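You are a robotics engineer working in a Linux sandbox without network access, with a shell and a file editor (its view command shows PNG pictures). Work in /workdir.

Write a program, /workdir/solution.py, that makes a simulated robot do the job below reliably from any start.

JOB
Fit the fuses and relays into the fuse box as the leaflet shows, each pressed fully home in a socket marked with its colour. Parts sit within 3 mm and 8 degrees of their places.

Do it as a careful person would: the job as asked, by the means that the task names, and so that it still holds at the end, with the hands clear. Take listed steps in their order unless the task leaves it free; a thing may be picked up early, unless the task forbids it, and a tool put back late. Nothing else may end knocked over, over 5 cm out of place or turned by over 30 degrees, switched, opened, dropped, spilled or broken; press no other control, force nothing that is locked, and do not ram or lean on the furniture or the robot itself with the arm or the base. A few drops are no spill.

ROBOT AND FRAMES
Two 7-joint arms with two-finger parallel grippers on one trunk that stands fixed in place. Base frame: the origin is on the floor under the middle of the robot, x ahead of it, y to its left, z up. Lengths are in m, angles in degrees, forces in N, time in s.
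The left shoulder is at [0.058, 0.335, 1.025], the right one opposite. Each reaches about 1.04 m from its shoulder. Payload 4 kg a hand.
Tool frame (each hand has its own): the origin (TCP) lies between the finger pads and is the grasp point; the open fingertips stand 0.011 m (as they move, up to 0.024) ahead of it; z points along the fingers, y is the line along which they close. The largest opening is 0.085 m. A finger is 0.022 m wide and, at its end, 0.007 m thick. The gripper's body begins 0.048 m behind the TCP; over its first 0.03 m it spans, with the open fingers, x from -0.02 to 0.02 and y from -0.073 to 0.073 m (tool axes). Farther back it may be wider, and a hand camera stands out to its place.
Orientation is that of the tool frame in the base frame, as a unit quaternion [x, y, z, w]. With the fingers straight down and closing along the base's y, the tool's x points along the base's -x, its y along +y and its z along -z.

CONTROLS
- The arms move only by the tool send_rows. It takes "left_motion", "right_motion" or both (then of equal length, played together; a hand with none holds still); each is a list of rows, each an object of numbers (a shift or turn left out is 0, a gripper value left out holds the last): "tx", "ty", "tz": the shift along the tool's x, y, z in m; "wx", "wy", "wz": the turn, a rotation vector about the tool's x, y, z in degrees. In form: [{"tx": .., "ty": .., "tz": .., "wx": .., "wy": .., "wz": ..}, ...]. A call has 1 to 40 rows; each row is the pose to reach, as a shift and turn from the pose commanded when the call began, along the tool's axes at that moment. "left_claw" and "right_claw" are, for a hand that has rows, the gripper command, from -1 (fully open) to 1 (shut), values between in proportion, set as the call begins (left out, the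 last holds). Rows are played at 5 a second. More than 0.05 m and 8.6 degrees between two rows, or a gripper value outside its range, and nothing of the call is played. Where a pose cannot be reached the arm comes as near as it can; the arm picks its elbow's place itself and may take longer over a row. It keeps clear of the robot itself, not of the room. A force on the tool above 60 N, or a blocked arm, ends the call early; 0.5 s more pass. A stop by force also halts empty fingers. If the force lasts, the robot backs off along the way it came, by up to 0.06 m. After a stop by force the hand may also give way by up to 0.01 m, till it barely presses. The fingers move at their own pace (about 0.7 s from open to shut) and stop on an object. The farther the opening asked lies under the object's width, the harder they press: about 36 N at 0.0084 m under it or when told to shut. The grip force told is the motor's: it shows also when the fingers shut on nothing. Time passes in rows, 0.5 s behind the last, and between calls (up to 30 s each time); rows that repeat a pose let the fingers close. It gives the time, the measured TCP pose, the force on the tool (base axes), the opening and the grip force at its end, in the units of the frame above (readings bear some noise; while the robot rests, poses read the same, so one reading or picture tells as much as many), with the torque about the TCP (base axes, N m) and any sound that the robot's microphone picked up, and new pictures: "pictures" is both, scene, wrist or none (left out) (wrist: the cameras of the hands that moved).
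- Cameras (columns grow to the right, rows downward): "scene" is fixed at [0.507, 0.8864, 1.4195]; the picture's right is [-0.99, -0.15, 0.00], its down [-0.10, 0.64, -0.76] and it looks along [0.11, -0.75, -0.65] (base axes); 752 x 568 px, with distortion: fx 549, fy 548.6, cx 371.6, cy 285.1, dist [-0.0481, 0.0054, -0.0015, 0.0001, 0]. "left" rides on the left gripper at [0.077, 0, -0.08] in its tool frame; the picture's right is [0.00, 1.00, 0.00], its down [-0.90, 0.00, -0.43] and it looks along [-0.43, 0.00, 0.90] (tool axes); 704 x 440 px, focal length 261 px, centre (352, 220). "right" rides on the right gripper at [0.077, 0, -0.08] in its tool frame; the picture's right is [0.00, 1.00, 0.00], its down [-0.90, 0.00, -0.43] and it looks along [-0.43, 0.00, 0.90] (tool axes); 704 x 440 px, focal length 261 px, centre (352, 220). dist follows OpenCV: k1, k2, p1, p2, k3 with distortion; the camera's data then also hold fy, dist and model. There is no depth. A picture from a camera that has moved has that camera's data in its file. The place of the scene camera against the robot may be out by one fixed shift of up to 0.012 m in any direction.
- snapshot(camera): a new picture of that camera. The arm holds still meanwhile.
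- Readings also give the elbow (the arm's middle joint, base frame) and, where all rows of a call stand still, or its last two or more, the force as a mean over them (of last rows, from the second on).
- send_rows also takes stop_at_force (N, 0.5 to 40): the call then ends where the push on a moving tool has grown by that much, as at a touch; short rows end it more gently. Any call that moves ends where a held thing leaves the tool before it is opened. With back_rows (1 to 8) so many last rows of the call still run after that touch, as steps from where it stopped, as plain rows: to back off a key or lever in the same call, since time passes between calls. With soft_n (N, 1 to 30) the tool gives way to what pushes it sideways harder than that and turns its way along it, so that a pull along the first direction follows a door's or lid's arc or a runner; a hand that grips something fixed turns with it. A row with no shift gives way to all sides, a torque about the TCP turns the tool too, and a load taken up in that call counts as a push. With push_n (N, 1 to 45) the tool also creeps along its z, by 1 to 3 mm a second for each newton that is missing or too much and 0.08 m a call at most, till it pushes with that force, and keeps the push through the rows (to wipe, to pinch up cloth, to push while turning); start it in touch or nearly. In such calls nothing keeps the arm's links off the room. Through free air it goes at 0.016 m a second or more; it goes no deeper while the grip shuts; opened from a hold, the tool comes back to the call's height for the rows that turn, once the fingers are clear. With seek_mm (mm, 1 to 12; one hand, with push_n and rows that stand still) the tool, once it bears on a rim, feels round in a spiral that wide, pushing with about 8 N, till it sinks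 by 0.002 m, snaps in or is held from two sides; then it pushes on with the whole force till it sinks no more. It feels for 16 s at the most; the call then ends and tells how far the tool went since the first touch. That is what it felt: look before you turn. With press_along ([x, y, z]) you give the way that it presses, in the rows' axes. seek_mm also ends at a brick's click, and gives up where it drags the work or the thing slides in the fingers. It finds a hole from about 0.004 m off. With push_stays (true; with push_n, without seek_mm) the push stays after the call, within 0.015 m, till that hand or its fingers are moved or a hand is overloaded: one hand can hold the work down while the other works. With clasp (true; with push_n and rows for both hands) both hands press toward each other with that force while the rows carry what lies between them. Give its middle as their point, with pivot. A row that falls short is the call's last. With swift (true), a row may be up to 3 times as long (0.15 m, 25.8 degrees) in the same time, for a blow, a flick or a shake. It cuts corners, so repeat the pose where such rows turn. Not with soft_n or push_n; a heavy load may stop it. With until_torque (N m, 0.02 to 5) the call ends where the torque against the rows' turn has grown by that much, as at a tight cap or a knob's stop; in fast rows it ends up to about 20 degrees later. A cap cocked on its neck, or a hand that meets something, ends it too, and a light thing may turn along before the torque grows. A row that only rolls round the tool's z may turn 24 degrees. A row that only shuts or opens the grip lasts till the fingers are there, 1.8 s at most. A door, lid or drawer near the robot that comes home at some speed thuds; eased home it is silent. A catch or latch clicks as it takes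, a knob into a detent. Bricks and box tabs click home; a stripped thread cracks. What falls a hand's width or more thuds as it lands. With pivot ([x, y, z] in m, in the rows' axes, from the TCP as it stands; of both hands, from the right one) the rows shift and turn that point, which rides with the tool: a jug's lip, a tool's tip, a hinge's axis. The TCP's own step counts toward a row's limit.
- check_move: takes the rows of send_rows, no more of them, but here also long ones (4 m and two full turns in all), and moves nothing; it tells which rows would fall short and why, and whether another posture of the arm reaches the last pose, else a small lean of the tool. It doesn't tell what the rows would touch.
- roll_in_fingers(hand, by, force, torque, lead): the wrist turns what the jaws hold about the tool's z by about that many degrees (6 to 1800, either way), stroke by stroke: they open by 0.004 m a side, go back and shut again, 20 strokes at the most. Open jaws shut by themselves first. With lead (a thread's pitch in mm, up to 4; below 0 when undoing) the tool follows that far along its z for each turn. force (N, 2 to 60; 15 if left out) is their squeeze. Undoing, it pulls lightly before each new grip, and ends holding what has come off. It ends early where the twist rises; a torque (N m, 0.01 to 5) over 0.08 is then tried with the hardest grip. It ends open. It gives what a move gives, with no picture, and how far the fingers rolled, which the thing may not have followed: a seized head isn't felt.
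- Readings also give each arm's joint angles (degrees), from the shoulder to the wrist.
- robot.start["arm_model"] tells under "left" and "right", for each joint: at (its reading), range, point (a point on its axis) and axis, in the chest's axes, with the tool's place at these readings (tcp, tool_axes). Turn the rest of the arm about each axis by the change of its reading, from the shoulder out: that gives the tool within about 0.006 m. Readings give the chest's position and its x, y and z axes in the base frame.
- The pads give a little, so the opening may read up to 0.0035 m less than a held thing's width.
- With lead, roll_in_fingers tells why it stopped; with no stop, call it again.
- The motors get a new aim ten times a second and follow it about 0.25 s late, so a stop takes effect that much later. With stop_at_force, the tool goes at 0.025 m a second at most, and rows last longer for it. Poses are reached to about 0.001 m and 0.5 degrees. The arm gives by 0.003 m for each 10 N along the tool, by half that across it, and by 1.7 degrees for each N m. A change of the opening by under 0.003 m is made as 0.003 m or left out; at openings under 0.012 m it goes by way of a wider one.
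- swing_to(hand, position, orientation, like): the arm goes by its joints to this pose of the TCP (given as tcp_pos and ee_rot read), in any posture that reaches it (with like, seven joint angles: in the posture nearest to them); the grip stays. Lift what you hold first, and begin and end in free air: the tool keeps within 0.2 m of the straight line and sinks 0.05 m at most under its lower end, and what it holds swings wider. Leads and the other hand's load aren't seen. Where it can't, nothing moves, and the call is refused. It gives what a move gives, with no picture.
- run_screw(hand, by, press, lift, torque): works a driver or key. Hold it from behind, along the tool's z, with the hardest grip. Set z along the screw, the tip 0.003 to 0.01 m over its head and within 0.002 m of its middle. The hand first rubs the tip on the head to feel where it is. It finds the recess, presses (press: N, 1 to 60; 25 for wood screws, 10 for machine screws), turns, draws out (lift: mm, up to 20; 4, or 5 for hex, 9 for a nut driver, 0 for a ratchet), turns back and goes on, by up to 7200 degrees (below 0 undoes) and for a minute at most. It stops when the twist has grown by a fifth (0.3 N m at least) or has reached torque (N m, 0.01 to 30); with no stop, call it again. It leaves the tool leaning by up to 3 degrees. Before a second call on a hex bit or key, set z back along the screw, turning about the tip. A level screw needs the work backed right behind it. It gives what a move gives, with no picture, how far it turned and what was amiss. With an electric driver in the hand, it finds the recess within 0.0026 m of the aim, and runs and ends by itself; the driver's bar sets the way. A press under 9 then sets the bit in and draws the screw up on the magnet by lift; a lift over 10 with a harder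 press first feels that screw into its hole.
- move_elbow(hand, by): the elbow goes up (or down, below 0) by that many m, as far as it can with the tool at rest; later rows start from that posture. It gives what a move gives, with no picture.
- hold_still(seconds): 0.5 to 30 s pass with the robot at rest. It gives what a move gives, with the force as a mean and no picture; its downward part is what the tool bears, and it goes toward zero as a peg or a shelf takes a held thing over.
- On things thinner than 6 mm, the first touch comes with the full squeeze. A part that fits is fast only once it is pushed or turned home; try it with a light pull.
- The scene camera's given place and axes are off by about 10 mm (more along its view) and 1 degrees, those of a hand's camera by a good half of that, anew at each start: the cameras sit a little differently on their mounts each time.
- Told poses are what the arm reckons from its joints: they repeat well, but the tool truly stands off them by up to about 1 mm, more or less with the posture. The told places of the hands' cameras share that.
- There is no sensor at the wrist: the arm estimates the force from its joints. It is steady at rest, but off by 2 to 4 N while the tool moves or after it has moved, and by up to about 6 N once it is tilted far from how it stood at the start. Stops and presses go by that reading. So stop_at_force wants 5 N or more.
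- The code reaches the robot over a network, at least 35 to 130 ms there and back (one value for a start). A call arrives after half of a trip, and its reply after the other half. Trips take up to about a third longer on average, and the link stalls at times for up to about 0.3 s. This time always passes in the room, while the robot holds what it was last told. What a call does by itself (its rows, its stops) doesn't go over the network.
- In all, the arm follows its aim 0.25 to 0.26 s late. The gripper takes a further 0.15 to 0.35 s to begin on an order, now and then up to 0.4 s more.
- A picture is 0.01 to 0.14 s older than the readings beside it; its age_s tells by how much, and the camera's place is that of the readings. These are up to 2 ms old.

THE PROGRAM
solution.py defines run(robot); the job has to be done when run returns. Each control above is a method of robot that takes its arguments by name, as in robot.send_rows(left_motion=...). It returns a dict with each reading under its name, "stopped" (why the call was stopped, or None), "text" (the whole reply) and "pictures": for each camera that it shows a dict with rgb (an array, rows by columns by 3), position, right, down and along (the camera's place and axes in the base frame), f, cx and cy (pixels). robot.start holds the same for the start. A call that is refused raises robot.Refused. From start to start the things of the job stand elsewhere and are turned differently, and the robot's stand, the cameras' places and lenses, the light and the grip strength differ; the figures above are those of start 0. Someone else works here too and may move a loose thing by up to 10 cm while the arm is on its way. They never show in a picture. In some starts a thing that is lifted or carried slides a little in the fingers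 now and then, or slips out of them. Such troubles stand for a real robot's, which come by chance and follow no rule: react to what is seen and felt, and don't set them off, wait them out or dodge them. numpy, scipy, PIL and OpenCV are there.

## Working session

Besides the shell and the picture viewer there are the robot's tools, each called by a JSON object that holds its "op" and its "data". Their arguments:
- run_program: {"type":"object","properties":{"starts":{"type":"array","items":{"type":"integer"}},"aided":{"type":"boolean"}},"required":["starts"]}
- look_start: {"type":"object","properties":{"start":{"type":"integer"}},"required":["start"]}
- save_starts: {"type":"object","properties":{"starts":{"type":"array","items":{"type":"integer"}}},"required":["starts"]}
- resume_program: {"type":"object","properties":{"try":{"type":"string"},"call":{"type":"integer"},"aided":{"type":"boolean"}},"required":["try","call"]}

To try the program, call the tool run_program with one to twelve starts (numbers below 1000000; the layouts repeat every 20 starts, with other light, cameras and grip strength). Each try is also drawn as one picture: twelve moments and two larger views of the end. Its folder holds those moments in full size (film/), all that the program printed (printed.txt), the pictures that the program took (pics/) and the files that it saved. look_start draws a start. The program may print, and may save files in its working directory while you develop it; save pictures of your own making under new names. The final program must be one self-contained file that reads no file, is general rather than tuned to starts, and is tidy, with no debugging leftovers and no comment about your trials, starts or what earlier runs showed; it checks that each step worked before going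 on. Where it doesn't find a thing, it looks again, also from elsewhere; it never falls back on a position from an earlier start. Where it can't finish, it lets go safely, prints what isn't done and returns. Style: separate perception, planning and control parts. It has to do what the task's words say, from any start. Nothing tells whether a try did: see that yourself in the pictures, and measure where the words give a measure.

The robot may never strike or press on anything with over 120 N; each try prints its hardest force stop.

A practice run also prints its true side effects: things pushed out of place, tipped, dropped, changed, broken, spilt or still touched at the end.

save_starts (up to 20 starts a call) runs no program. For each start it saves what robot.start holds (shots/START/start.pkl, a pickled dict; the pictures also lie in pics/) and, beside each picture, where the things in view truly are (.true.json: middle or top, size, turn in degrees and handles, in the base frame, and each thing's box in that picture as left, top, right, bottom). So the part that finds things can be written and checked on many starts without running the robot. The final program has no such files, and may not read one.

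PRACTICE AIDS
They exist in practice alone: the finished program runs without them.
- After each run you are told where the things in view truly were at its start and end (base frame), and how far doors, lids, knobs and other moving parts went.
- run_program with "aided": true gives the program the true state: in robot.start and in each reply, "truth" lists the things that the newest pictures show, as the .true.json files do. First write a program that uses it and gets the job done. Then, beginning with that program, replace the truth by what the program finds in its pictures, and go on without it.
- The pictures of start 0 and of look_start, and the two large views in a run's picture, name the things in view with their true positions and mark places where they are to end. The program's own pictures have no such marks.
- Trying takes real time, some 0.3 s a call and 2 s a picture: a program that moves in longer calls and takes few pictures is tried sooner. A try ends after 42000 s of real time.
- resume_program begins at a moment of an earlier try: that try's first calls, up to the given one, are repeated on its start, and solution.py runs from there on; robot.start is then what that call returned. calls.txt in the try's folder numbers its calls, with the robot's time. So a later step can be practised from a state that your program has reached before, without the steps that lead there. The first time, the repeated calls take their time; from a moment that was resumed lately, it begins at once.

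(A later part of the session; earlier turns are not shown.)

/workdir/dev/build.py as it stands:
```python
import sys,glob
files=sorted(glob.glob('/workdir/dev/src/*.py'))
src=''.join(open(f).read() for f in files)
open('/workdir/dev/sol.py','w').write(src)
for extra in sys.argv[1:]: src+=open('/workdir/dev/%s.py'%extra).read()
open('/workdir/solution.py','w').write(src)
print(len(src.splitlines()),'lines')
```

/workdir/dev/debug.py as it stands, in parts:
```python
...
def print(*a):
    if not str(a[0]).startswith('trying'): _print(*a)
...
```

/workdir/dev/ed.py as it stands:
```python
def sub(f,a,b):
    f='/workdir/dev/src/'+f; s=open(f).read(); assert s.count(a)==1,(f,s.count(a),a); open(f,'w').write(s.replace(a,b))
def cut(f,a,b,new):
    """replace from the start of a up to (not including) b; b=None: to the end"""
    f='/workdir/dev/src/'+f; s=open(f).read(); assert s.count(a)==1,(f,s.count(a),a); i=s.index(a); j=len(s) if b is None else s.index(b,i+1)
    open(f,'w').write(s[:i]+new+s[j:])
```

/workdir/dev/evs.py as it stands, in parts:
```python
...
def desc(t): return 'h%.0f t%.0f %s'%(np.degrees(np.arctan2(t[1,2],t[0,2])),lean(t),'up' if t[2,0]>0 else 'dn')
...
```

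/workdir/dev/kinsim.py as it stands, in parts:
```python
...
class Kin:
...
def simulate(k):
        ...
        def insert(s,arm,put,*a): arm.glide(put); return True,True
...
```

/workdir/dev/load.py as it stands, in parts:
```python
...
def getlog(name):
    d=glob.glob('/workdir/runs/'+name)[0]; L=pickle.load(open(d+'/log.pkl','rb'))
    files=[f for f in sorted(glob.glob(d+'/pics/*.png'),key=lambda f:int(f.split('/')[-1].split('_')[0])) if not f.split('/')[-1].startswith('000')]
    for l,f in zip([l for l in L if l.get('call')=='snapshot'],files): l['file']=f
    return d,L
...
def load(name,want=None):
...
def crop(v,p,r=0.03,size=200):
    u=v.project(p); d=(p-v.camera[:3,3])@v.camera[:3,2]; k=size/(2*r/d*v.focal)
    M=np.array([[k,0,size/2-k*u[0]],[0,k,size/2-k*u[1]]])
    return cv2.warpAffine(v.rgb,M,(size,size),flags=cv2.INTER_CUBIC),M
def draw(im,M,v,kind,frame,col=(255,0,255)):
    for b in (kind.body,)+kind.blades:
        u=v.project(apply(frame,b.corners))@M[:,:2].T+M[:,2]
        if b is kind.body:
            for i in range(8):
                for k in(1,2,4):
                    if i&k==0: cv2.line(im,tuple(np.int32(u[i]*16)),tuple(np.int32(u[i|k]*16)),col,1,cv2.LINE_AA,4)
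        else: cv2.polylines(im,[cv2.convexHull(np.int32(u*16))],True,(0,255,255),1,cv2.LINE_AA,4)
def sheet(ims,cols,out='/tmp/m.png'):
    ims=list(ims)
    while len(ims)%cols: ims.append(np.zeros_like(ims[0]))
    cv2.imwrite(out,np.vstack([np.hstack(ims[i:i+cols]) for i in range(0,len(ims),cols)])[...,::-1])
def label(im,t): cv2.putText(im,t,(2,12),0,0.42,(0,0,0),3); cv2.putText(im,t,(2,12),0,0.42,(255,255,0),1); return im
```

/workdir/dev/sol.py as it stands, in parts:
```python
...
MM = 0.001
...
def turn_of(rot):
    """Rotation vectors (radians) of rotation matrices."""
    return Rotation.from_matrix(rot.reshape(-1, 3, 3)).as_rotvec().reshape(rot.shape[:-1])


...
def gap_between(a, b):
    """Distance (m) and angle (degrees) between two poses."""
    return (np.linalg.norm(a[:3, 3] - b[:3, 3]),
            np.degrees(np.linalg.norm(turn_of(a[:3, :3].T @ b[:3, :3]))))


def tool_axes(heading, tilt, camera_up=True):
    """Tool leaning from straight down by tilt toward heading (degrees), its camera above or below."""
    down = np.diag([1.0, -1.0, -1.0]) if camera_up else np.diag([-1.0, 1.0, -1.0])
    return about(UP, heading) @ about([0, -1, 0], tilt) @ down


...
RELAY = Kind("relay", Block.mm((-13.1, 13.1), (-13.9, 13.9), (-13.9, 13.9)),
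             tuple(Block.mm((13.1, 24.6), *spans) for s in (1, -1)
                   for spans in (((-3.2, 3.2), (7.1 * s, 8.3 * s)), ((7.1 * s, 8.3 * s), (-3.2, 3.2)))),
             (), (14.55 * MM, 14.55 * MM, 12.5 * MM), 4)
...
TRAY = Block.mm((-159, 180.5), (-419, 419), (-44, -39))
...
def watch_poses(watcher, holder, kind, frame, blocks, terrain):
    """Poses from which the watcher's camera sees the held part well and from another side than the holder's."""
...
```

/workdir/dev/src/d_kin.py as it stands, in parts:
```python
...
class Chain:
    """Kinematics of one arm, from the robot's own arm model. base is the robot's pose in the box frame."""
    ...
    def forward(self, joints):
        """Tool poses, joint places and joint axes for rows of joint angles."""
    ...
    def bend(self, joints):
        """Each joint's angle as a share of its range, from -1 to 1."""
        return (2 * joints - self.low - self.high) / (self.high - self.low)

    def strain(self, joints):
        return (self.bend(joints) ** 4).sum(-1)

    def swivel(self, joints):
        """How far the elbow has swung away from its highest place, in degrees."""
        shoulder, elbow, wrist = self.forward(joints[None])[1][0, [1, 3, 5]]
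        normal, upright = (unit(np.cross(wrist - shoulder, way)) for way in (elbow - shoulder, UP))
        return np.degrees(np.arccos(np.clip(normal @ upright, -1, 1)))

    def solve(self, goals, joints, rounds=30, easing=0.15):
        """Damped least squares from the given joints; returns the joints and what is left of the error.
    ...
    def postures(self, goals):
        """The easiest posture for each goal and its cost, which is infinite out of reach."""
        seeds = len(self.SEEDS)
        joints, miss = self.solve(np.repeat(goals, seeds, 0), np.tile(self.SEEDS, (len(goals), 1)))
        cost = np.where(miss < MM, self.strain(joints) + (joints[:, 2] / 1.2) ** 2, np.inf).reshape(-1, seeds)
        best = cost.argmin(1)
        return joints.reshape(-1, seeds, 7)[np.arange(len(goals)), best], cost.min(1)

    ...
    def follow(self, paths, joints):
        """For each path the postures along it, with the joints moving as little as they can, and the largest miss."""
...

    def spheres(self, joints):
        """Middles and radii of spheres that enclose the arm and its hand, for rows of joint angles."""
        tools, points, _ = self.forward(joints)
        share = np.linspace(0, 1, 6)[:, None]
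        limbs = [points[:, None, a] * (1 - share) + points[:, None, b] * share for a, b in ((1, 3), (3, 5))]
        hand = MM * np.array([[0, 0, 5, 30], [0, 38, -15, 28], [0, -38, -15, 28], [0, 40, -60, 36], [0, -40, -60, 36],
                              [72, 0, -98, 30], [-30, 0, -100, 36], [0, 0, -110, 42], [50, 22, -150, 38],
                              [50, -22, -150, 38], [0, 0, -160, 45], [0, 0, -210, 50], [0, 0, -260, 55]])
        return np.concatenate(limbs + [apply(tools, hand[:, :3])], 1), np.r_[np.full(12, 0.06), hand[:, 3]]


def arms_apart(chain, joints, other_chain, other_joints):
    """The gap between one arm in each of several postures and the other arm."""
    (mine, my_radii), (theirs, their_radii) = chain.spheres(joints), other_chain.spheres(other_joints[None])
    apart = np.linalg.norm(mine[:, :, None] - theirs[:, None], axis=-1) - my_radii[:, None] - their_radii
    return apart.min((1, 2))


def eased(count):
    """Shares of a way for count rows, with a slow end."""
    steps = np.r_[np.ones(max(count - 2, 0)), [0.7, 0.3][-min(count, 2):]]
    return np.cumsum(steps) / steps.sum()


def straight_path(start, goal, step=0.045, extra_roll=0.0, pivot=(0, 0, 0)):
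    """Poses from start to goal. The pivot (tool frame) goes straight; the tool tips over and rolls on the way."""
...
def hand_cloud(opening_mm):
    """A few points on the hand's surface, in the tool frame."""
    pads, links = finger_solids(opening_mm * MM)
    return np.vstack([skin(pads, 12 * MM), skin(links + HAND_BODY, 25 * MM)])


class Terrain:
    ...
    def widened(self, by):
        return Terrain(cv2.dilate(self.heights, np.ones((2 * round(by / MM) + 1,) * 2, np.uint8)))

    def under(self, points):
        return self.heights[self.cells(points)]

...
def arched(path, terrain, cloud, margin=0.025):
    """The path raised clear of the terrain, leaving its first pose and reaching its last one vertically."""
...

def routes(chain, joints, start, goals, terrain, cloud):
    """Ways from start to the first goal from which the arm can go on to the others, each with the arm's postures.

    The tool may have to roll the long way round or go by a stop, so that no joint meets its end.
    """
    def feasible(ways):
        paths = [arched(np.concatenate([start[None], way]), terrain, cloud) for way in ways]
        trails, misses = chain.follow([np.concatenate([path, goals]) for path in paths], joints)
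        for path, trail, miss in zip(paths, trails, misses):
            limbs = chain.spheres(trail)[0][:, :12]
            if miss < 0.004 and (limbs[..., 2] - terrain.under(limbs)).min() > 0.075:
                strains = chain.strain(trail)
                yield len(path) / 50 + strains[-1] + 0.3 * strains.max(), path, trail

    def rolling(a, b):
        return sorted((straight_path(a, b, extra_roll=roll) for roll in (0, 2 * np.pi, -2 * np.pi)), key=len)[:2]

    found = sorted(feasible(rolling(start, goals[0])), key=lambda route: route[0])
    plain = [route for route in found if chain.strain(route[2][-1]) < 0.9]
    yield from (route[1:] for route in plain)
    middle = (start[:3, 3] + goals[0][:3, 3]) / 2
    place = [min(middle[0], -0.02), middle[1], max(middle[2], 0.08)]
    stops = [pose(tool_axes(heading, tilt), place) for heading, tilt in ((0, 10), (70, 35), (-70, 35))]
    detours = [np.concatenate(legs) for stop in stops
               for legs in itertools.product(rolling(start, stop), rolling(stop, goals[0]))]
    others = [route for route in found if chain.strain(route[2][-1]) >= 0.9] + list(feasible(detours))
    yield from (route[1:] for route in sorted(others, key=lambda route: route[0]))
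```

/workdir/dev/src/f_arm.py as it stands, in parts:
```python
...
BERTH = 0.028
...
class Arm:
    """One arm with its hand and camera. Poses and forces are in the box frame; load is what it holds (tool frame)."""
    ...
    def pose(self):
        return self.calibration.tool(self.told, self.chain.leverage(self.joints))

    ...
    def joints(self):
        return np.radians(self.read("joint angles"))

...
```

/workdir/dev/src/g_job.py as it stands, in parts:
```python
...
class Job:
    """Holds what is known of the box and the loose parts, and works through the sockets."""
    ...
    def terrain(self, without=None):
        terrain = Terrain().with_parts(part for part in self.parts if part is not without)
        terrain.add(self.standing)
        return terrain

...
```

```bash
cd /workdir && cat > /tmp/k.py <<'E'
import sys; sys.path.insert(0,'/workdir/dev')
from kinsim import *
k=int(sys.argv[1]); N=[0]
orig=Arm.change_posture
def cp(s,goal,wide):
    N[0]+=1
    print('SWING',s.hand,'from',s.pose[:3,3]*1e3,evs.desc(s.pose),np.degrees(s.joints).round(),'to',goal[:3,3]*1e3,evs.desc(goal),np.degrees(s.chain.postures(goal[None])[0][0]).round(),'other',s.other.pose[:3,3]*1e3,np.degrees(s.other.joints).round())
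    R=list(routes(s.chain,s.joints,s.pose,goal[None],wide,hand_cloud(40)))
    print('   routes',len(R),[round(arms_apart(s.chain,t,s.other.chain,s.other.joints).min(),3) for p,t in R][:5])
    if N[0]>=int(sys.argv[2]): raise SystemExit
    orig(s,goal,wide)
Arm.change_posture=cp
simulate(k)
E
export OMP_NUM_THREADS=1 OPENBLAS_NUM_THREADS=1; ( (python3 /tmp/k.py 0 3; python3 /tmp/k.py 2 6 ) > /tmp/a.txt 2>&1 & (python3 /tmp/k.py 6 3;python3 /tmp/k.py 12 4; python3 /tmp/k.py 4 4) > /tmp/b.txt 2>&1; wait); cat /tmp/a.txt /tmp/b.txt | sed 's/  */ /g; s/\. / /g' | cut -c1-260
```

```text
SWING right from [-133.2 -371 25.8] h-8 t43 up [ 15 40 5 136 -17 -38 -3.] to [ 44 -30 92.1] h0 t48 dn [41 52 3 77 69 29 83.] other [ 46.7 -90 81.5] [ 35 54 3 61 -158 -41 -47.]
 routes 5 [np.float64(-0.062), np.float64(-0.062), np.float64(-0.081), np.float64(-0.066), np.float64(-0.079)]
SWING right from [-60 -30 180.] h0 t48 dn [48 37 1 91 67 36 81.] to [-133.2 -371 27.3] h-8 t43 up [ 13 39 2 136 -20 -38 -0.] other [ 46.7 -90 81.5] [ 35 54 3 61 -158 -41 -47.]
 routes 4 [np.float64(-0.059), np.float64(-0.059), np.float64(-0.099), np.float64(-0.052)]
SWING right from [-131 -371.3 26.6] h-8 t42 up [ 11 39 -1 135 -23 -36 4.] to [ 42.1 -30 90 ] h0 t48 dn [42 52 3 77 70 28 82.] other [ 46.7 -90 81.5] [ 35 54 3 61 -158 -41 -47.]
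 routes 4 [np.float64(-0.063), np.float64(-0.061), np.float64(-0.066), np.float64(-0.08)]
SWING right from [ 46.7 -30 81.5] h0 t30 dn [ 43 54 25 66 173 -36 -28.] to [ 54.4 -317.8 26.1] h-36 t6 up [ 5 60 2 51 2 64 -41.] other [53.8 95.3 92.6] [-22 91 -71 39 -2 72 99.]
 routes 0 []
SWING left from [-120.6 42.6 25.8] h-24 t0 dn [ 31 49 7 77 173 -55 -53.] to [-138.9 32.2 22.4] h30 t60 up [ 58 58 1 98 -101 -61 27.] other [ -48.1 -102.7 77.6] [ 18 50 18 73 -50 65 -72.]
 routes 0 []
SWING left from [-122 357.6 25.5] h3 t0 up [ -15 44 -16 92 -165 -47 173.] to [-133.1 373.7 22.4] h-60 t60 up [-42 57 -4 102 112 -63 -24.] other [ -30.8 -103.1 63.6] [-20 68 -26 88 -76 53 150.]
 routes 0 []
SWING left from [-4.3 40.8 69.7] h-90 t30 dn [ 11 56 3 59 144 -64 96.] to [ 92.1 266.4 22.6] h60 t60 up [ 33 73 21 57 48 59 -116.] other [-30.8 -77.1 63.6] [-18 68 -27 89 -79 51 152.]
 routes 0 []
SWING left from [-138.9 152.2 22.4] h30 t60 up [ 50 54 2 117 97 57 -171.] to [ -4.3 119 76.4] h-90 t30 dn [ 2 55 -3 62 -31 65 -80.] other [-266.8 -520.5 197 ] [-46 11 -8 112 -22 51 76.]
 routes 1 [np.float64(0.338)]
SWING left from [ 2.2 237.8 27.8] h45 t34 dn [ 44 57 43 86 173 -31 -63.] to [-121 267 27.6] h-120 t36 dn [-13 58 -5 69 -23 79 -40.] other [-76.9 -77.1 63.6] [-39 90 -70 98 -13 15 111.]
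 routes 0 []
SWING left from [53.8 35.3 92.6] h-90 t75 up [ -5 78 3 41 -77 89 120.] to [-141.3 -186.8 25.8] h32 t48 dn [65 66 6 60 47 68 62.] other [ 43 -90 79.2] [ 32 50 -4 81 -114 -27 92.]
 routes 2 [np.float64(-0.083), np.float64(-0.101)]
SWING left from [-141.3 -186.8 180 ] h32 t48 dn [65 54 5 54 45 80 74.] to [-141.3 -186.8 25.8] h32 t48 dn [65 66 6 60 47 68 62.] other [ 43 -90 119.2] [ 29 47 -8 79 -118 -31 99.]
 routes 3 [np.float64(-0.01), np.float64(-0.076), np.float64(-0.114)]
SWING left from [-141.3 -186.8 180 ] h32 t48 dn [65 54 5 54 45 80 74.] to [-141.3 -186.8 25.8] h32 t48 dn [65 66 6 60 47 68 62.] other [ 43 -90 119.2] [ 29 47 -8 79 -118 -31 99.]
 routes 3 [np.float64(-0.01), np.float64(-0.076), np.float64(-0.114)]
SWING right from [ 46.7 -90 81.5] h0 t30 dn [ 36 55 3 59 -158 -42 -48.] to [ -18.5 -484.6 21.2] h-152 t6 dn [-1 58 1 58 2 69 29.] other [53.8 35.3 92.6] [-20 84 -36 37 -37 81 112.]
 routes 0 []
SWING right from [ -38.1 -392.6 33 ] h-15 t48 up [ 19 45 2 119 -44 -34 14.] to [35.7 30 91.6] h0 t42 dn [ 46 62 -1 50 44 45 108.] other [ 45 -30 80.6] [ 27 46 1 84 -140 -22 -60.]
 routes 5 [np.float64(-0.082), np.float64(-0.074), np.float64(-0.09), np.float64(-0.09), np.float64(-0.104)]
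SWING right from [-60 30 180.] h-0 t42 dn [ 53 47 -0 64 45 50 103.] to [ -38.1 -392.6 34.5] h-15 t48 up [ 13 45 -6 118 -48 -38 21.] other [ 45 -30 80.6] [ 27 46 1 84 -140 -22 -60.]
 routes 4 [np.float64(-0.076), np.float64(-0.083), np.float64(-0.093), np.float64(-0.112)]
SWING right from [ -38.1 -392.4 33.1] h-16 t48 up [ 15 45 -4 118 -48 -37 20.] to [35.7 30 91.6] h0 t42 dn [ 46 62 -1 50 44 45 108.] other [ 45 -30 80.6] [ 27 46 1 84 -140 -22 -60.]
 routes 5 [np.float64(-0.082), np.float64(-0.09), np.float64(-0.103), np.float64(-0.09), np.float64(-0.093)]
SWING right from [ 73.8 -360 38.2] h-6 t0 up [ -3 69 8 29 173 -82 -173.] to [ 54.9 -360 23.7] h-0 t54 up [-11 52 -5 109 8 -35 1.] other [53.8 35.3 92.6] [-14 92 -73 41 -1 62 96.]
 routes 0 []
SWING right from [ 106.7 -296 26.3] h52 t12 dn [ -8 69 -17 34 -174 -70 53.] to [ -32 -458.3 22.1] h-150 t12 dn [-10 62 2 50 6 78 40.] other [ 53.8 155.3 92.6] [-23 92 -73 38 0 74 98.]
 routes 0 []
SWING left from [-126.8 44.3 25 ] h109 t0 dn [ 36 51 7 72 173 -57 -162.] to [-127.6 38.5 25.8] h-33 t0 dn [ 27 52 -11 71 10 58 111.] other [ -30.8 -103.1 63.5] [-23 68 -22 87 -73 59 148.]
 routes 0 []
SWING left from [-125.6 301.1 28.1] h120 t24 dn [ 31 55 30 74 174 -71 -127.] to [-132.9 313.6 22.6] h-60 t60 up [-33 55 -9 113 97 -53 -14.] other [-50.4 -23 69.7] [ 9 51 -6 72 -31 55 -85.]
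 routes 0 []
```

```bash
cd /workdir && python3 - <<'E'
import sys; sys.path.insert(0,'dev')
from ed import *
cut('d_kin.py','    def strain(self','    def swivel','''    def strain(self, joints):
        """How awkward postures are: joints near their ends, the elbow swung aside, the wrist straight or bent back."""
        back = np.clip(1 - joints[..., 5] / 0.45, 0, 1) + (joints[..., 4] / 2.4) ** 4
        return (self.bend(joints) ** 4).sum(-1) + 0.3 * joints[..., 2] ** 2 + 0.4 * back

''')
sub('d_kin.py','self.strain(joints) + (joints[:, 2] / 1.2) ** 2, np.inf','self.strain(joints), np.inf')
sub('d_kin.py','''    def spheres(self''','''    def sweeps(self, joints, goal):
        """The tool's paths to the goal if all joints turned evenly, one for each way the wrist can be bent there."""
        best = self.postures(goal[None])[0][0]
        mirrored = (best * [1, 1, 1, 1, 1, -1, 1] + np.pi * np.array([1, 1, 1, 1, 2, 1, 2])) % (2 * np.pi) - np.pi
        paths = []
        for end in self.solve(np.array([goal, goal]), np.clip([best, mirrored], self.low, self.high), 12, 0.05)[0]:
            tools = self.forward(np.linspace(joints, end, 100))[0]
            turns = np.linalg.norm(turn_of(tools[1:, :3, :3] @ tools[:-1, :3, :3].transpose(0, 2, 1)), axis=1)
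            rows = np.cumsum(np.maximum(np.linalg.norm(np.diff(tools[:, :3, 3], axis=0), axis=1) / 0.04, turns / 0.13))
            shares = np.interp(eased(int(rows[-1]) + 2) * rows[-1], np.r_[0, rows], np.linspace(0, 1, 100))
            path = self.forward(joints + shares[:, None] * (end - joints))[0]
            if gap_between(path[-1], goal)[0] < MM and gap_between(path[-1], goal)[1] < 0.3:
                paths.append(np.concatenate([path[:-1], goal[None]]))
        return paths

    def spheres(self''')
cut('d_kin.py','def routes(',None,'''def routes(chain, joints, start, goals, terrain, cloud):
    """Ways from start to the first goal from which the arm can go on to the others, each with the arm's postures.

    The tool may have to roll the long way round or go by a stop, so that no joint meets its end.
    """
    def feasible(ways):
        paths = [arched(np.concatenate([start[None], way]), terrain, cloud) for way in ways]
        trails, misses = chain.follow([np.concatenate([path, goals]) for path in paths], joints)
        for path, trail, miss in zip(paths, trails, misses):
            limbs = chain.spheres(trail)[0][:, :12]
            if miss < 0.004 and (limbs[..., 2] - terrain.under(limbs)).min() > 0.075:
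                off_table = np.maximum(min(start[0, 3], goals[0, 0, 3], TRAY.low[0]) - path[:, 0, 3].min(), 0)
                yield chain.strain(trail[-1]) + len(path) / 50 + 10 * off_table, path, trail

    def rolling(a, b):
        return sorted((straight_path(a, b, extra_roll=roll) for roll in (0, 2 * np.pi, -2 * np.pi)), key=len)[:2]

    found = sorted(feasible(rolling(start, goals[0]) + chain.sweeps(joints, goals[0])), key=lambda route: route[0])
    fair = chain.postures(goals[-1:])[1][0] + 1.2
    yield from (route[1:] for route in found if route[0] < fair)
    middle = (start[:3, 3] + goals[0][:3, 3]) / 2
    place = [min(middle[0], -0.02), middle[1], max(middle[2], 0.08)]
    stops = [pose(tool_axes(heading, tilt), place) for heading, tilt in ((0, 10), (70, 35), (-70, 35))]
    detours = [np.concatenate(legs) for stop in stops
               for legs in itertools.product(rolling(start, stop)[:1] + chain.sweeps(joints, stop), rolling(stop, goals[0]))]
    others = [route for route in found if route[0] >= fair] + list(feasible(detours))
    yield from (route[1:] for route in sorted(others, key=lambda route: route[0]))
''')
E
python3 dev/build.py debug; cat > /tmp/q2.py <<'E'
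import sys; sys.path.insert(0,'/workdir/dev')
from load import *
rows=pickle.load(open('/tmp/rows.pkl','rb')); E=[]
for name,n,h,q0,q1,path,st in rows:
    c=Chain(st,h,np.eye(4)); t,m=c.follow([path],q0); e=np.degrees(np.abs(t[0][-1]-q1).max()); E.append(e)
    if e>25 or m[0]>0.004: print(name,n,h[0],np.degrees(q0).round().astype(int),np.degrees(q1).round().astype(int),np.degrees(t[0][-1]).round().astype(int),'%.3f'%m[0],'minj6 %.0f'%np.degrees(np.abs(t[0][:,5]).min()))
print(np.percentile(E,[50,75,90,97]))
E
export OMP_NUM_THREADS=1 OPENBLAS_NUM_THREADS=1; (python3 /tmp/q2.py | sed 's/  */ /g' > /tmp/a.txt; python3 /tmp/k.py 0 3 >> /tmp/a.txt 2>&1;  python3 /tmp/k.py 2 3 >> /tmp/a.txt 2>&1) & (python3 /tmp/k.py 6 3;python3 /tmp/k.py 12 4; python3 /tmp/k.py 4 4) > /tmp/b.txt 2>&1; wait; cat /tmp/a.txt /tmp/b.txt | sed 's/  */ /g; s/\. / /g; s/np.float64//g' | cut -c1-260
```

```text
2089 lines
013_start4 811 r [-23 10 20 113 -28 53 83] [ 93 76 62 105 -162 32 99] [ 90 72 56 105 -168 30 112] 0.044 minj6 13
013_start4 836 l [-39 104 -78 113 -17 -18 121] [ 20 74 14 35 0 112 20] [ 20 74 17 35 -2 110 21] 0.014 minj6 4
013_start9 217 l [ 59 67 72 72 -67 51 -171] [ 59 32 40 113 -26 20 -21] [ 61 34 43 113 -32 21 -16] 0.017 minj6 21
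013_start9 373 r [ 52 69 57 100 -150 17 91] [ 0 72 -62 48 -153 -61 59] [ 2 68 -49 49 -168 -59 65] 0.007 minj6 1
013_start9 376 l [-41 11 -2 112 -23 51 78] [-47 92 -69 103 -58 5 155] [-34 72 -40 103 -94 37 168] 0.033 minj6 30
012_start0 121 r [ 56 71 56 88 -9 10 -63] [ 62 64 68 76 -64 41 -172] [ 63 66 72 76 -68 44 -168] 0.018 minj6 10
012_start0 147 r [ 57 73 61 88 -29 12 -46] [ 64 69 76 76 -72 47 -169] [ 64 69 77 76 -73 48 -168] 0.008 minj6 13
012_start0 337 l [ 17 62 -41 62 69 54 110] [ 82 69 35 66 42 28 -85] [ 60 67 -13 65 91 53 -102] 0.000 minj6 44
012_start0 350 l [ 15 53 -30 68 56 48 117] [ 87 74 49 68 17 22 -70] [ 80 69 32 67 49 29 -91] 0.000 minj6 27
012_start0 892 r [ 36 60 -15 51 48 51 115] [ 36 55 28 103 144 20 166] [ 36 55 27 103 141 21 168] 0.046 minj6 19
012_start0 932 r [ 36 60 -15 51 48 50 114] [ 38 56 29 103 144 19 164] [ 36 55 27 103 141 20 168] 0.047 minj6 18
012_start0 1063 r [-36 66 -54 99 -50 -14 106] [ 64 72 61 46 -35 46 145] [ 32 71 -47 45 -92 -64 168] 0.589 minj6 6
012_start0 1098 r [-39 71 -61 100 -56 -21 116] [ 54 65 25 45 12 43 124] [ 32 71 -47 45 -92 -64 168] 0.588 minj6 23
012_start0 1133 r [-36 67 -55 100 -51 -16 107] [ 65 73 64 47 -38 46 146] [ 32 71 -48 45 -92 -64 168] 0.589 minj6 12
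012_start0 1137 r [ 64 72 64 45 -38 49 146] [ 12 53 27 102 -117 45 132] [ 8 51 19 102 -117 40 135] 0.017 minj6 7
012_start0 1203 r [ -8 51 -6 101 -122 24 151] [ 65 74 68 47 -43 48 148] [ 64 73 64 46 -37 47 146] 0.014 minj6 10
012_start0 1395 r [ 10 58 -6 54 -29 64 -90] [ 65 46 40 139 -10 -26 -42] [ 65 46 40 138 -10 -25 -42] 0.007 minj6 0
012_start0 1421 l [ 4 59 3 116 -121 75 175] [ 21 78 58 21 -39 87 -79] [ 21 78 60 21 -40 87 -79] 0.024 minj6 34
012_start0 1538 l [ -43 69 -76 90 -112 -78 153] [ 16 56 -16 114 -89 -72 13] [ -2 66 -44 113 -79 -97 15] 0.000 minj6 73
012_start0 2445 r [ -91 57 -105 110 54 71 1] [ -11 126 -102 118 176 64 -52] [-13 110 -84 120 168 65 -78] 0.101 minj6 25
013_start13 158 r [-53 53 -43 76 33 40 8] [-67 53 -32 139 20 -42 35] [-64 51 -28 138 26 -43 29] 0.015 minj6 1
[ 1.3 2.9 11.4 17.9]
SWING right from [ 1.9 -102.7 77.6] h90 t30 dn [ 16 58 8 55 -40 66 -86.] to [-196.7 -267 20.4] h-10 t45 up [ 12 50 -36 138 -58 -67 18.] other [ 1.9 -14.9 75.7] [-17 72 -43 62 -24 55 105.]
 routes 0 []
not done: grey relay (step 2)
not done: tan fuse (step 5)
not done: blue fuse (step 5)
```

```bash
cd /workdir && cat > /tmp/w.py <<'E'
import sys; sys.path.insert(0,'/workdir/dev')
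from kinsim import *
orig=Job.post_watcher
def pw(s,holder,kind,frame):
    try: orig(s,holder,kind,frame)
    except Hitch:
        w=holder.other; T=s.terrain(); P=watch_poses(w,holder,kind,frame,s.standing,T)
        print('NOWATCH holder',holder.hand,holder.pose[:3,3]*1e3,evs.desc(holder.pose),np.degrees(holder.joints).round(),'base',holder.chain.base[:3,3],'watcher',np.degrees(w.joints).round(),len(P))
        for g in P[:8]:
            R=list(routes(w.chain,w.joints,w.pose,g[None],T.widened(BERTH),hand_cloud(85)))
            print('  ',g[:3,3]*1e3,evs.desc(g),len(R),[round(arms_apart(w.chain,t,holder.chain,holder.joints).min(),3) for p,t in R][:5])
        raise SystemExit
Job.post_watcher=pw
simulate(int(sys.argv[1]))
E
export OMP_NUM_THREADS=1 OPENBLAS_NUM_THREADS=1; (python3 /tmp/w.py 10; python3 /tmp/w.py 15; python3 /tmp/w.py 12) > /tmp/a.txt 2>&1 & (python3 /tmp/w.py 11;python3 /tmp/w.py 6 ) > /tmp/b.txt 2>&1; wait; cat /tmp/a.txt /tmp/b.txt | sed 's/  */ /g; s/\. / /g; s/np.float64//g' | cut -c1-260
```

```text
NOWATCH holder right [48.3 90 59.1] h-0 t36 up [ 52 70 26 37 2 50 -49.] base [-0.7 -0.1 -0.8] watcher [-43 10 -4 112 -22 51 77.] 0
NOWATCH holder right [39 30 58.9] h-0 t42 up [ 52 65 17 51 25 39 -65.] base [-0.7 -0.1 -0.8] watcher [-60 12 -24 111 -17 49 72.] 0
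not done: blue fuse (step 5)
NOWATCH holder left [ 45 -90 60.2] h0 t36 dn [ 20 58 -20 64 58 38 113.] base [-0.7 -0.1 -0.8] watcher [-75 15 -43 111 -10 48 64.] 0
NOWATCH holder right [33.6 90 57.7] h-0 t42 dn [ 35 70 -36 48 80 58 96.] base [-0.7 -0.1 -0.8] watcher [-73 14 -41 111 -10 48 65.] 0
```

```bash
cd /workdir && python3 - <<'E'
import sys; sys.path.insert(0,'/workdir/dev')
from load import *
import evs
for name in ('012_start0','013_start9','013_start13','013_start4'):
    d,L=getlog(name); last={}
    for i,l in enumerate(L):
        if l.get('tag')=='plan': plan=l
        if l.get('call')=='send_rows':
            h='left' if 'left_motion' in l['args'] else 'right'; r=l['reply']
            if (r['stopped'] and 'stop_at_force' not in l['args']) or (r.get('heard') and 'snap' not in str(r.get('heard'))):
                print(name,l['n'],h[0],plan['what'],plan['part'],evs.desc(plan['pick']),'rows',len(l['args'][h+'_motion']),'w %.1f>%.1f'%(last[h][h+'_opening']*1e3,r[h+'_opening']*1e3),str(r['stopped'])[:110],r.get('heard'),r['clock'])
            last[h]=r
E
python3 dev/evs.py 013_start13 | cut -c1-330 | head -12; python3 dev/evs.py 013_start9 | cut -c1-330 | head -24
```

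```text
012_start0 201 r fit purple relay h-27 t48 up rows 23 w 27.9>0.0 stopped in row 6 (right hand): the held thing left the tool; the commanded pose is now the measured one None 275.8
012_start0 779 r fit green relay h-29 t54 up rows 7 w 27.9>0.0 stopped in row 7 (right hand): the held thing left the tool; the commanded pose is now the measured one None 1263.7
012_start0 780 r fit green relay h-29 t54 up rows 4 w 0.0>0.0 stopped in row 1 (right hand): the held thing left the tool; the commanded pose is now the measured one None 1264.5
012_start0 853 r fit green relay h-28 t54 up rows 7 w 27.9>0.0 stopped in row 6 (right hand): the held thing left the tool; the commanded pose is now the measured one None 1381.9
012_start0 1289 l fit red large fuse h-60 t60 up rows 23 w 27.9>36.7 None thud, thud 2095.0
012_start0 1577 l fit tan fuse h59 t60 up rows 3 w 19.0>19.0 stopped in row 3 (left hand): the arm was blocked (hand on something outside); the commanded pose is now the m None 2487.6
012_start0 1635 l fit tan fuse h60 t59 up rows 3 w 19.0>19.0 stopped in row 3 (left hand): the arm was blocked (hand on something outside); the commanded pose is now the m None 2559.1
012_start0 1780 l fit green fuse h10 t42 up rows 2 w 19.0>19.0 stopped in row 2 (left hand): the arm was blocked (hand on something outside); the commanded pose is now the m None 2739.8
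012_start0 1793 l fit green fuse h10 t42 up rows 2 w 19.0>19.0 stopped in row 2 (left hand): the arm was blocked (hand on something outside); the commanded pose is now the m None 2751.6
012_start0 1854 l fit green fuse h10 t48 up rows 2 w 20.1>20.1 stopped in row 2 (left hand): the arm was blocked (hand on something outside); the commanded pose is now the m None 2831.2
012_start0 1923 l fit green fuse h5 t55 up rows 2 w 19.0>19.0 stopped in row 2 (left hand): the arm was blocked (hand on something outside); the commanded pose is now the m None 2918.1
012_start0 1981 l fit green fuse h5 t58 up rows 4 w 19.0>19.0 stopped in row 4 (left hand): the force on the tool passed its limit at 61 N (the readings are from after the  None 2995.8
012_start0 2024 l fit green fuse h6 t59 up rows 3 w 19.0>19.0 stopped in row 3 (left hand): the force on the tool passed its limit at 62 N (the readings are from after the  None 3058.3
012_start0 2031 l fit green fuse h6 t59 up rows 3 w 19.0>19.0 stopped in row 3 (left hand): the force on the tool passed its limit at 70 N (the readings are from after the  None 3064.9
012_start0 2038 l fit green fuse h6 t59 up rows 2 w 19.0>19.0 stopped in row 2 (left hand): the force on the tool passed its limit at 61 N (the readings are from after the  None 3071.6
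012_start0 2045 l fit green fuse h6 t59 up rows 3 w 19.0>19.0 stopped in row 3 (left hand): the force on the tool passed its limit at 63 N (the readings are from after the  None 3078.6
013_start13 131 r fit purple relay h178 t31 dn rows 3 w 27.9>27.9 stopped in row 3 (right hand): the arm was blocked (hand on something outside); the commanded pose is now the  None 160.3
013_start13 190 r fit purple relay h2 t50 up rows 2 w 27.9>27.9 stopped in row 2 (right hand): the arm was blocked (hand on something outside); the commanded pose is now the  None 241.6
 SURVEY@89:18 
89 MOVE blue fuse l (124 164 -14)[h-78 t42 dn>h-120 t42 dn] hov0.68 1.2mm 0d low z0.4 w19.2/19.0 lai z-0.1 
102 FIT purple relay r (-165 -376 -12)[h178 t31 dn>h0 t42 up] hov0.68 0.8mm 0d low z-0.6 w27.9/27.8 r65 l80 aim@116 0.66 (0.3 -0.1 2.0)(-0.0 -11.5 0.0) 7.4:-0 10.9:-1 11.4:6 11.3:10 11.5:13 11.3:18 11.6:21 11.6:25 11.6:29 12.3:34 15.4:34 15.9:38 STOP@131 15.8:2 HITCH@131 the push was stopped (stopped in row 3 (right hand): the a
156 FIT purple relay r (-192 -377 -17)[h2 t50 up>h0 t42 dn] hov0.58 0.1mm 1d low z-0.6 w27.9/27.8 SWING r74 l80 aim@174 0.62 (4.5 -0.0 1.4)(-0.0 29.8 -0.0) 2.0:7 BLOCKED miss(1.1 1.6 15.2) rNone l70 aim@181 0.68 (0.3 0.0 -0.0)(-0.0 0.3 0.0) -0.4:4 BLOCKED miss(-0.7 0.3 20.3) rNone l70 aim@188 0.72 (-0.2 -0.0 -0.6)(-0.0 0.1 0.0) 
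 SURVEY@92:18 
92 FIT purple relay l (-143 -376 -18)[h1 t60 up>h0 t30 dn] hov0.70 0.4mm 0d low z1.3 w28.1/27.8 l55 r54 aim@107 0.74 (-0.3 -0.1 -1.0)(-0.0 0.3 -0.0) 2.9:7 4.8:10 5.6:14 6.3:16 7.1:19 9.0:22 10.8:22* IN miss(-0.2 0.5 1.6) r54 seat 2.0 0.81 
120 FIT yellow relay r (-56 -214 -1)[h74 t48 up>h0 t42 dn] hov0.81 0.2mm 0d low z0.3 w28.1/27.8 SWING HITCH@150 the right arm refused: it found no way there; nothing moved lai z0.3 SWING HITCH@179 the right arm refused: it found no way there; nothing moved 
179 FIT yellow relay r (-56 -215 -1)[h75 t48 up>h0 t42 dn] hov0.80 0.5mm 0d low z0.7 w28.1/27.8 SWING HITCH@209 the right arm refused: it found no way there; nothing moved lai z-0.2 SURVEY@239:17 
239 FIT yellow relay r (-56 -214 -1)[h75 t48 up>h0 t42 dn] hov0.77 0.3mm 0d low z0.1 w28.1/27.8 r110 l99 aim@253 0.76 (-0.1 0.3 -0.1)(0.0 -0.5 -0.0) 2.9:5 3.9:9 5.4:10 6.0:15 6.4:16 7.1:19 7.6:23 10.6:25* IN miss(0.3 -0.1 1.8) l87 seat 1.5 0.83 
267 FIT green relay l (-118 -301 -16)[h-108 t54 up>h0 t36 dn] hov0.73 0.2mm 0d low z0.7 w28.1/27.8 l72 r164 aim@283 0.75 (-0.4 0.0 -1.2)(-0.0 -0.0 0.0) 3.2:5 4.0:8 4.9:12 6.2:14 6.5:17 7.4:23 7.8:27 8.0:29 12.2:29* IN miss(-0.1 0.4 0.7) r192 seat 0.8 0.74 
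298 MOVE grey relay r (120 -240 -13)[h-30 t30 dn>h120 t30 dn] hov0.64 0.7mm 0d low z0.4 w28.1/27.8 lai z0.2 
312 FIT grey relay l (-117 -487 -21)[h-60 t54 up>h0 t36 dn] hov0.68 1.5mm 0d low z0.9 w28.1/27.8 l55 r118 aim@328 0.74 (-0.7 0.0 -1.7)(0.0 -0.1 0.0) 3.3:7 3.7:10 5.5:12 5.9:15 6.6:19 7.1:24 7.6:26 8.0:30 12.0:30* IN miss(-0.3 -0.2 1.0) r121 seat 0.2 0.73 
343 MOVE red large fuse r (-54 -395 -15)[h-84 t10 up>h75 t10 up] hov0.80 0.6mm 0d low z-0.2 w34.4/39.6 lai z0.8 
357 FIT red large fuse l (72 -352 -17)[h-30 t54 up>h-90 t36 dn] hov0.68 4.2mm 15d 
362 FIT red large fuse r (72 -352 -17)[h-15 t54 up>h90 t36 dn] hov0.71 0.4mm 0d low z0.7 w28.1/28.2 r124 l128 aim@378 0.65 (0.0 -0.0 -0.3)(0.0 0.2 -0.0) 4.9:3 7.5:4 8.4:8 10.4:8 13.5:10* IN miss(-0.1 0.7 -0.0) l132 seat 0.4 0.79 
389 MOVE orange large fuse r (32 -334 -16)[h93 t0 dn>h-90 t0 dn] hov0.78 0.9mm 0d low z-0.2 w34.4/34.1 SWING HITCH@405 the right arm refused: it found no way there; nothing moved lai z0.0 SURVEY@429:13 
429 MOVE orange large fuse r (32 -335 -16)[h-43 t0 up>h-90 t0 dn] hov0.78 0.2mm 0d low z0.3 w34.0/34.1 SWING HITCH@443 the right arm refused: it found no way there; nothing moved lai z12.4 SURVEY@467:13 
467 MOVE orange large fuse r (32 -334 -16)[h-42 t0 up>h-90 t0 dn] hov0.38 7.9mm 1d HITCH@470 the orange large fuse is not where it was seen SURVEY@489:13 
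489 MOVE orange large fuse r (32 -334 -16)[h-42 t0 up>h-90 t0 dn] hov0.40 3.3mm 7d HITCH@492 the orange large fuse is not where it was seen SURVEY@511:13 
511 MOVE orange large fuse r (32 -334 -16)[h-42 t0 up>h-90 t0 dn] hov0.40 3.2mm 7d HITCH@514 the orange large fuse is not where it was seen
```

```bash
cd /workdir && cat dev/aims.py; cat > /tmp/v.py <<'E'
import sys; sys.path.insert(0,'/workdir/dev')
from load import *
name='013_start13'; d,L=getlog(name)
H=[l for l in L if l.get('tag') in('hover','aim') and 102<l['n']<176]
want=[n for l in H for n in ([l['n']] if l['tag']=='hover' else [l['n']-1,l['n']])]
job,V=load(name,want); ims=[]
for l in H:
    for v in V:
        if v.n==l['n'] or (l['tag']=='aim' and v.n==l['n']-1):
            im,M=crop(v,l['frame'][:3,3],0.04,300); raw=im.copy(); draw(im,M,v,RELAY,l['frame']); ims+=[label(raw,'%s %d'%(l['tag'],v.n)),im]
    print(l['n'],l['tag'],l['frame'][:3,3]*1e3,np.round(l['frame'][:3,0],2).tolist())
sheet(ims,4)
E
python3 /tmp/v.py; python3 dev/show.py 013_start13 102 133 | grep -v '#\|check' | cut -c1-150
```

```text
import sys; sys.path.insert(0,'/workdir/dev')
from load import *
KN={k.name:k for k in KINDS}
def aims(name,ns=None):
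    """yield (aim log, views with fitted cameras, following 'inserted' log)"""
    d,L=getlog(name)
    A=[(i,l) for i,l in enumerate(L) if l.get('tag')=='aim' and (ns is None or l['n'] in ns)]
    job,V=load(name,want={n for _,l in A for n in (l['n']-1,l['n'])}); V={v.n:v for v in V}
    for i,l in A:
        vs=[]
        for b in L[i-4:i]:
            if b.get('tag')=='box_view':
                v=V[b['n']]; v.guess=b['guess']; v.camera=b['camera']; v.edges=b['edges']; vs.append(v)
        nxt=next((x for x in L[i:] if x.get('tag') in('inserted','hitch')),None)
        yield l,vs,nxt
if __name__=='__main__':
    ims=[]
    for l,vs,nxt in aims(sys.argv[1],set(map(int,sys.argv[2:]))):
        k=KN[l['kind']]
        for v in vs:
            im,M=crop(v,l['frame'][:3,3]-[0,0,k.half[0]],k.tip*1.9,300); raw=im.copy(); draw(im,M,v,k,l['frame'])
            g=np.uint8(255*(raw/255.)**0.6)
            ims+=[label(g,'%d %s'%(l['n'],v.hand)),im]
    sheet(ims,4)
105 hover [-175.2 -376.8  -26.1] [-0.96, 0.01, -0.29]
116 aim [ 56.  -90.7  44.9] [0.2, 0.0, -0.98]
159 hover [-177.6 -376.9  -23. ] [1.0, 0.02, 0.04]
174 aim [ 54.2 -90.   41. ] [-0.49, -0.0, -0.87]
102 send_ l 4 t 123.1 [568.   36.9 810.3] F [ 0.5  2.4 -1.9] w 26.7 q [ -7  69 -43  64  -1  66 -75] {}  
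104 send_ r 10 t 126.0 [ 523.1 -506.4  811.3] F [ 3.7 -0.2 -0.3] w 36.0 q [-22  63 -16  56  19  94   7] {'right_claw': 0.16}  
105 snap right
106 send_ r 2 t 127.1 [ 521.9 -506.6  804.9] F [ 3.9 -0.9 -1. ] w 36.0 q [-23  63 -15  56  19  93   7] {'right_claw': 0.16}  
107 send_ r 8 t 129.2 [ 521.9 -506.9  770.4] F [ 4.4 -0.3 -0.3] w 36.0 q [-22  67 -15  56  19  91   7] {'stop_at_force': 10}  
108 send_ r 3 t 130.8 [ 521.9 -506.9  770.7] F [ 4.5 -0.4  0. ] w 27.9 q [-22  67 -15  56  19  91   7] {'right_claw': 1.0}  
109 send_ r 4 t 132.2 [ 522.2 -506.8  811. ] F [ 4.  -0.5 -2.8] w 27.9 q [-22  63 -15  55  18  94   8] {}  
111 send_ r 12 t 135.2 [ 731.4 -220.4  873.2] F [-3.6  1.8  3. ] w 27.9 q [ 24  41  17  99  27   0 -43] {}  
112 send_ r 4 t 136.6 [ 730.7 -220.5  841.2] F [-4.6  2.7  2.9] w 27.9 q [ 26  45  20 101  25  -6 -43] {}  
114 send_ l 24 t 142.2 [742.5 -95.  876.3] F [-0.2  3.3 -4.2] w 85.2 q [ -4  98 -94  36  23  58  86] {'left_claw': -1.0}  
115 snap right
116 snap left
117 send_ r 3 t 143.7 [ 731.7 -220.4  837.6] F [-3.4  1.6  2.4] w 27.9 q [ 10  45  -4  88  27  18 -35] {}  
118 send_ r 2 t 144.6 [ 731.3 -218.7  837.5] F [-3.2  2.1  2.8] w 27.9 q [ 10  45  -3  88  27  19 -36] {}  
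119 send_ r 4 t 145.9 [ 731.1 -218.6  830.1] F [-4.1  2.3  2.4] w 27.9 q [ 11  46  -2  89  28  17 -37] {}  
120 send_ r 3 t 147.1 [ 731.2 -219.2  826.6] F [-3.7  1.6  1.8] w 27.9 q [ 10  46  -3  88  27  17 -36] {}  
121 send_ r 3 t 148.3 [ 732.3 -218.4  826.1] F [-4.4  2.4  8.9] w 27.9 q [ 11  46  -2  89  28  16 -37] {}  
122 send_ r 3 t 149.4 [ 732.4 -218.3  826.2] F [-5.6  1.  12.9] w 27.9 q [ 11  46  -2  89  28  17 -37] {}  
123 send_ r 3 t 150.6 [ 732.1 -218.4  826. ] F [-4.   0.8 15.5] w 27.9 q [ 11  46  -1  89  28  15 -37] {}  
124 send_ r 3 t 151.7 [ 732.6 -218.4  826.2] F [-8.4  2.7 20.5] w 27.9 q [ 10  47  -3  88  27  17 -36] {}  
125 send_ r 3 t 152.9 [ 732.3 -218.4  825.9] F [-5.5 -0.2 23.7] w 27.9 q [ 11  46  -1  89  28  16 -37] {}  
126 send_ r 3 t 154.0 [ 732.4 -218.3  825.9] F [-4.8  2.4 28.1] w 27.9 q [ 11  46  -1  89  28  16 -37] {}  
127 send_ r 3 t 155.2 [ 732.6 -218.3  825.9] F [-5.2  1.5 32. ] w 27.9 q [ 11  47  -2  88  27  17 -36] {}  
128 send_ r 3 t 156.3 [ 732.2 -218.3  825.2] F [-7.6  1.3 36.6] w 27.9 q [ 12  47  -1  89  28  16 -37] {}  
129 send_ r 3 t 157.5 [ 730.9 -218.6  822.1] F [-4.2  1.4 37.2] w 27.9 q [ 12  47  -1  89  27  16 -37] {}  
130 send_ r 3 t 158.6 [ 730.9 -218.5  821.6] F [-6.9  2.2 41.1] w 27.9 q [ 11  47  -2  89  27  16 -36] {}  
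131 send_ r 3 t 160.3 [ 731.  -218.5  821.7] F [-6.6  2.2  5. ] w 27.9 q [ 11  47  -2  89  27  17 -36] {} stopped in row 3 (right hand): the arm was b
132 send_ r 4 t 161.7 [ 731.5 -218.5  861. ] F [-3.7  1.5  1.4] w 27.9 q [ 10  43  -4  87  26  22 -34] {}  
```

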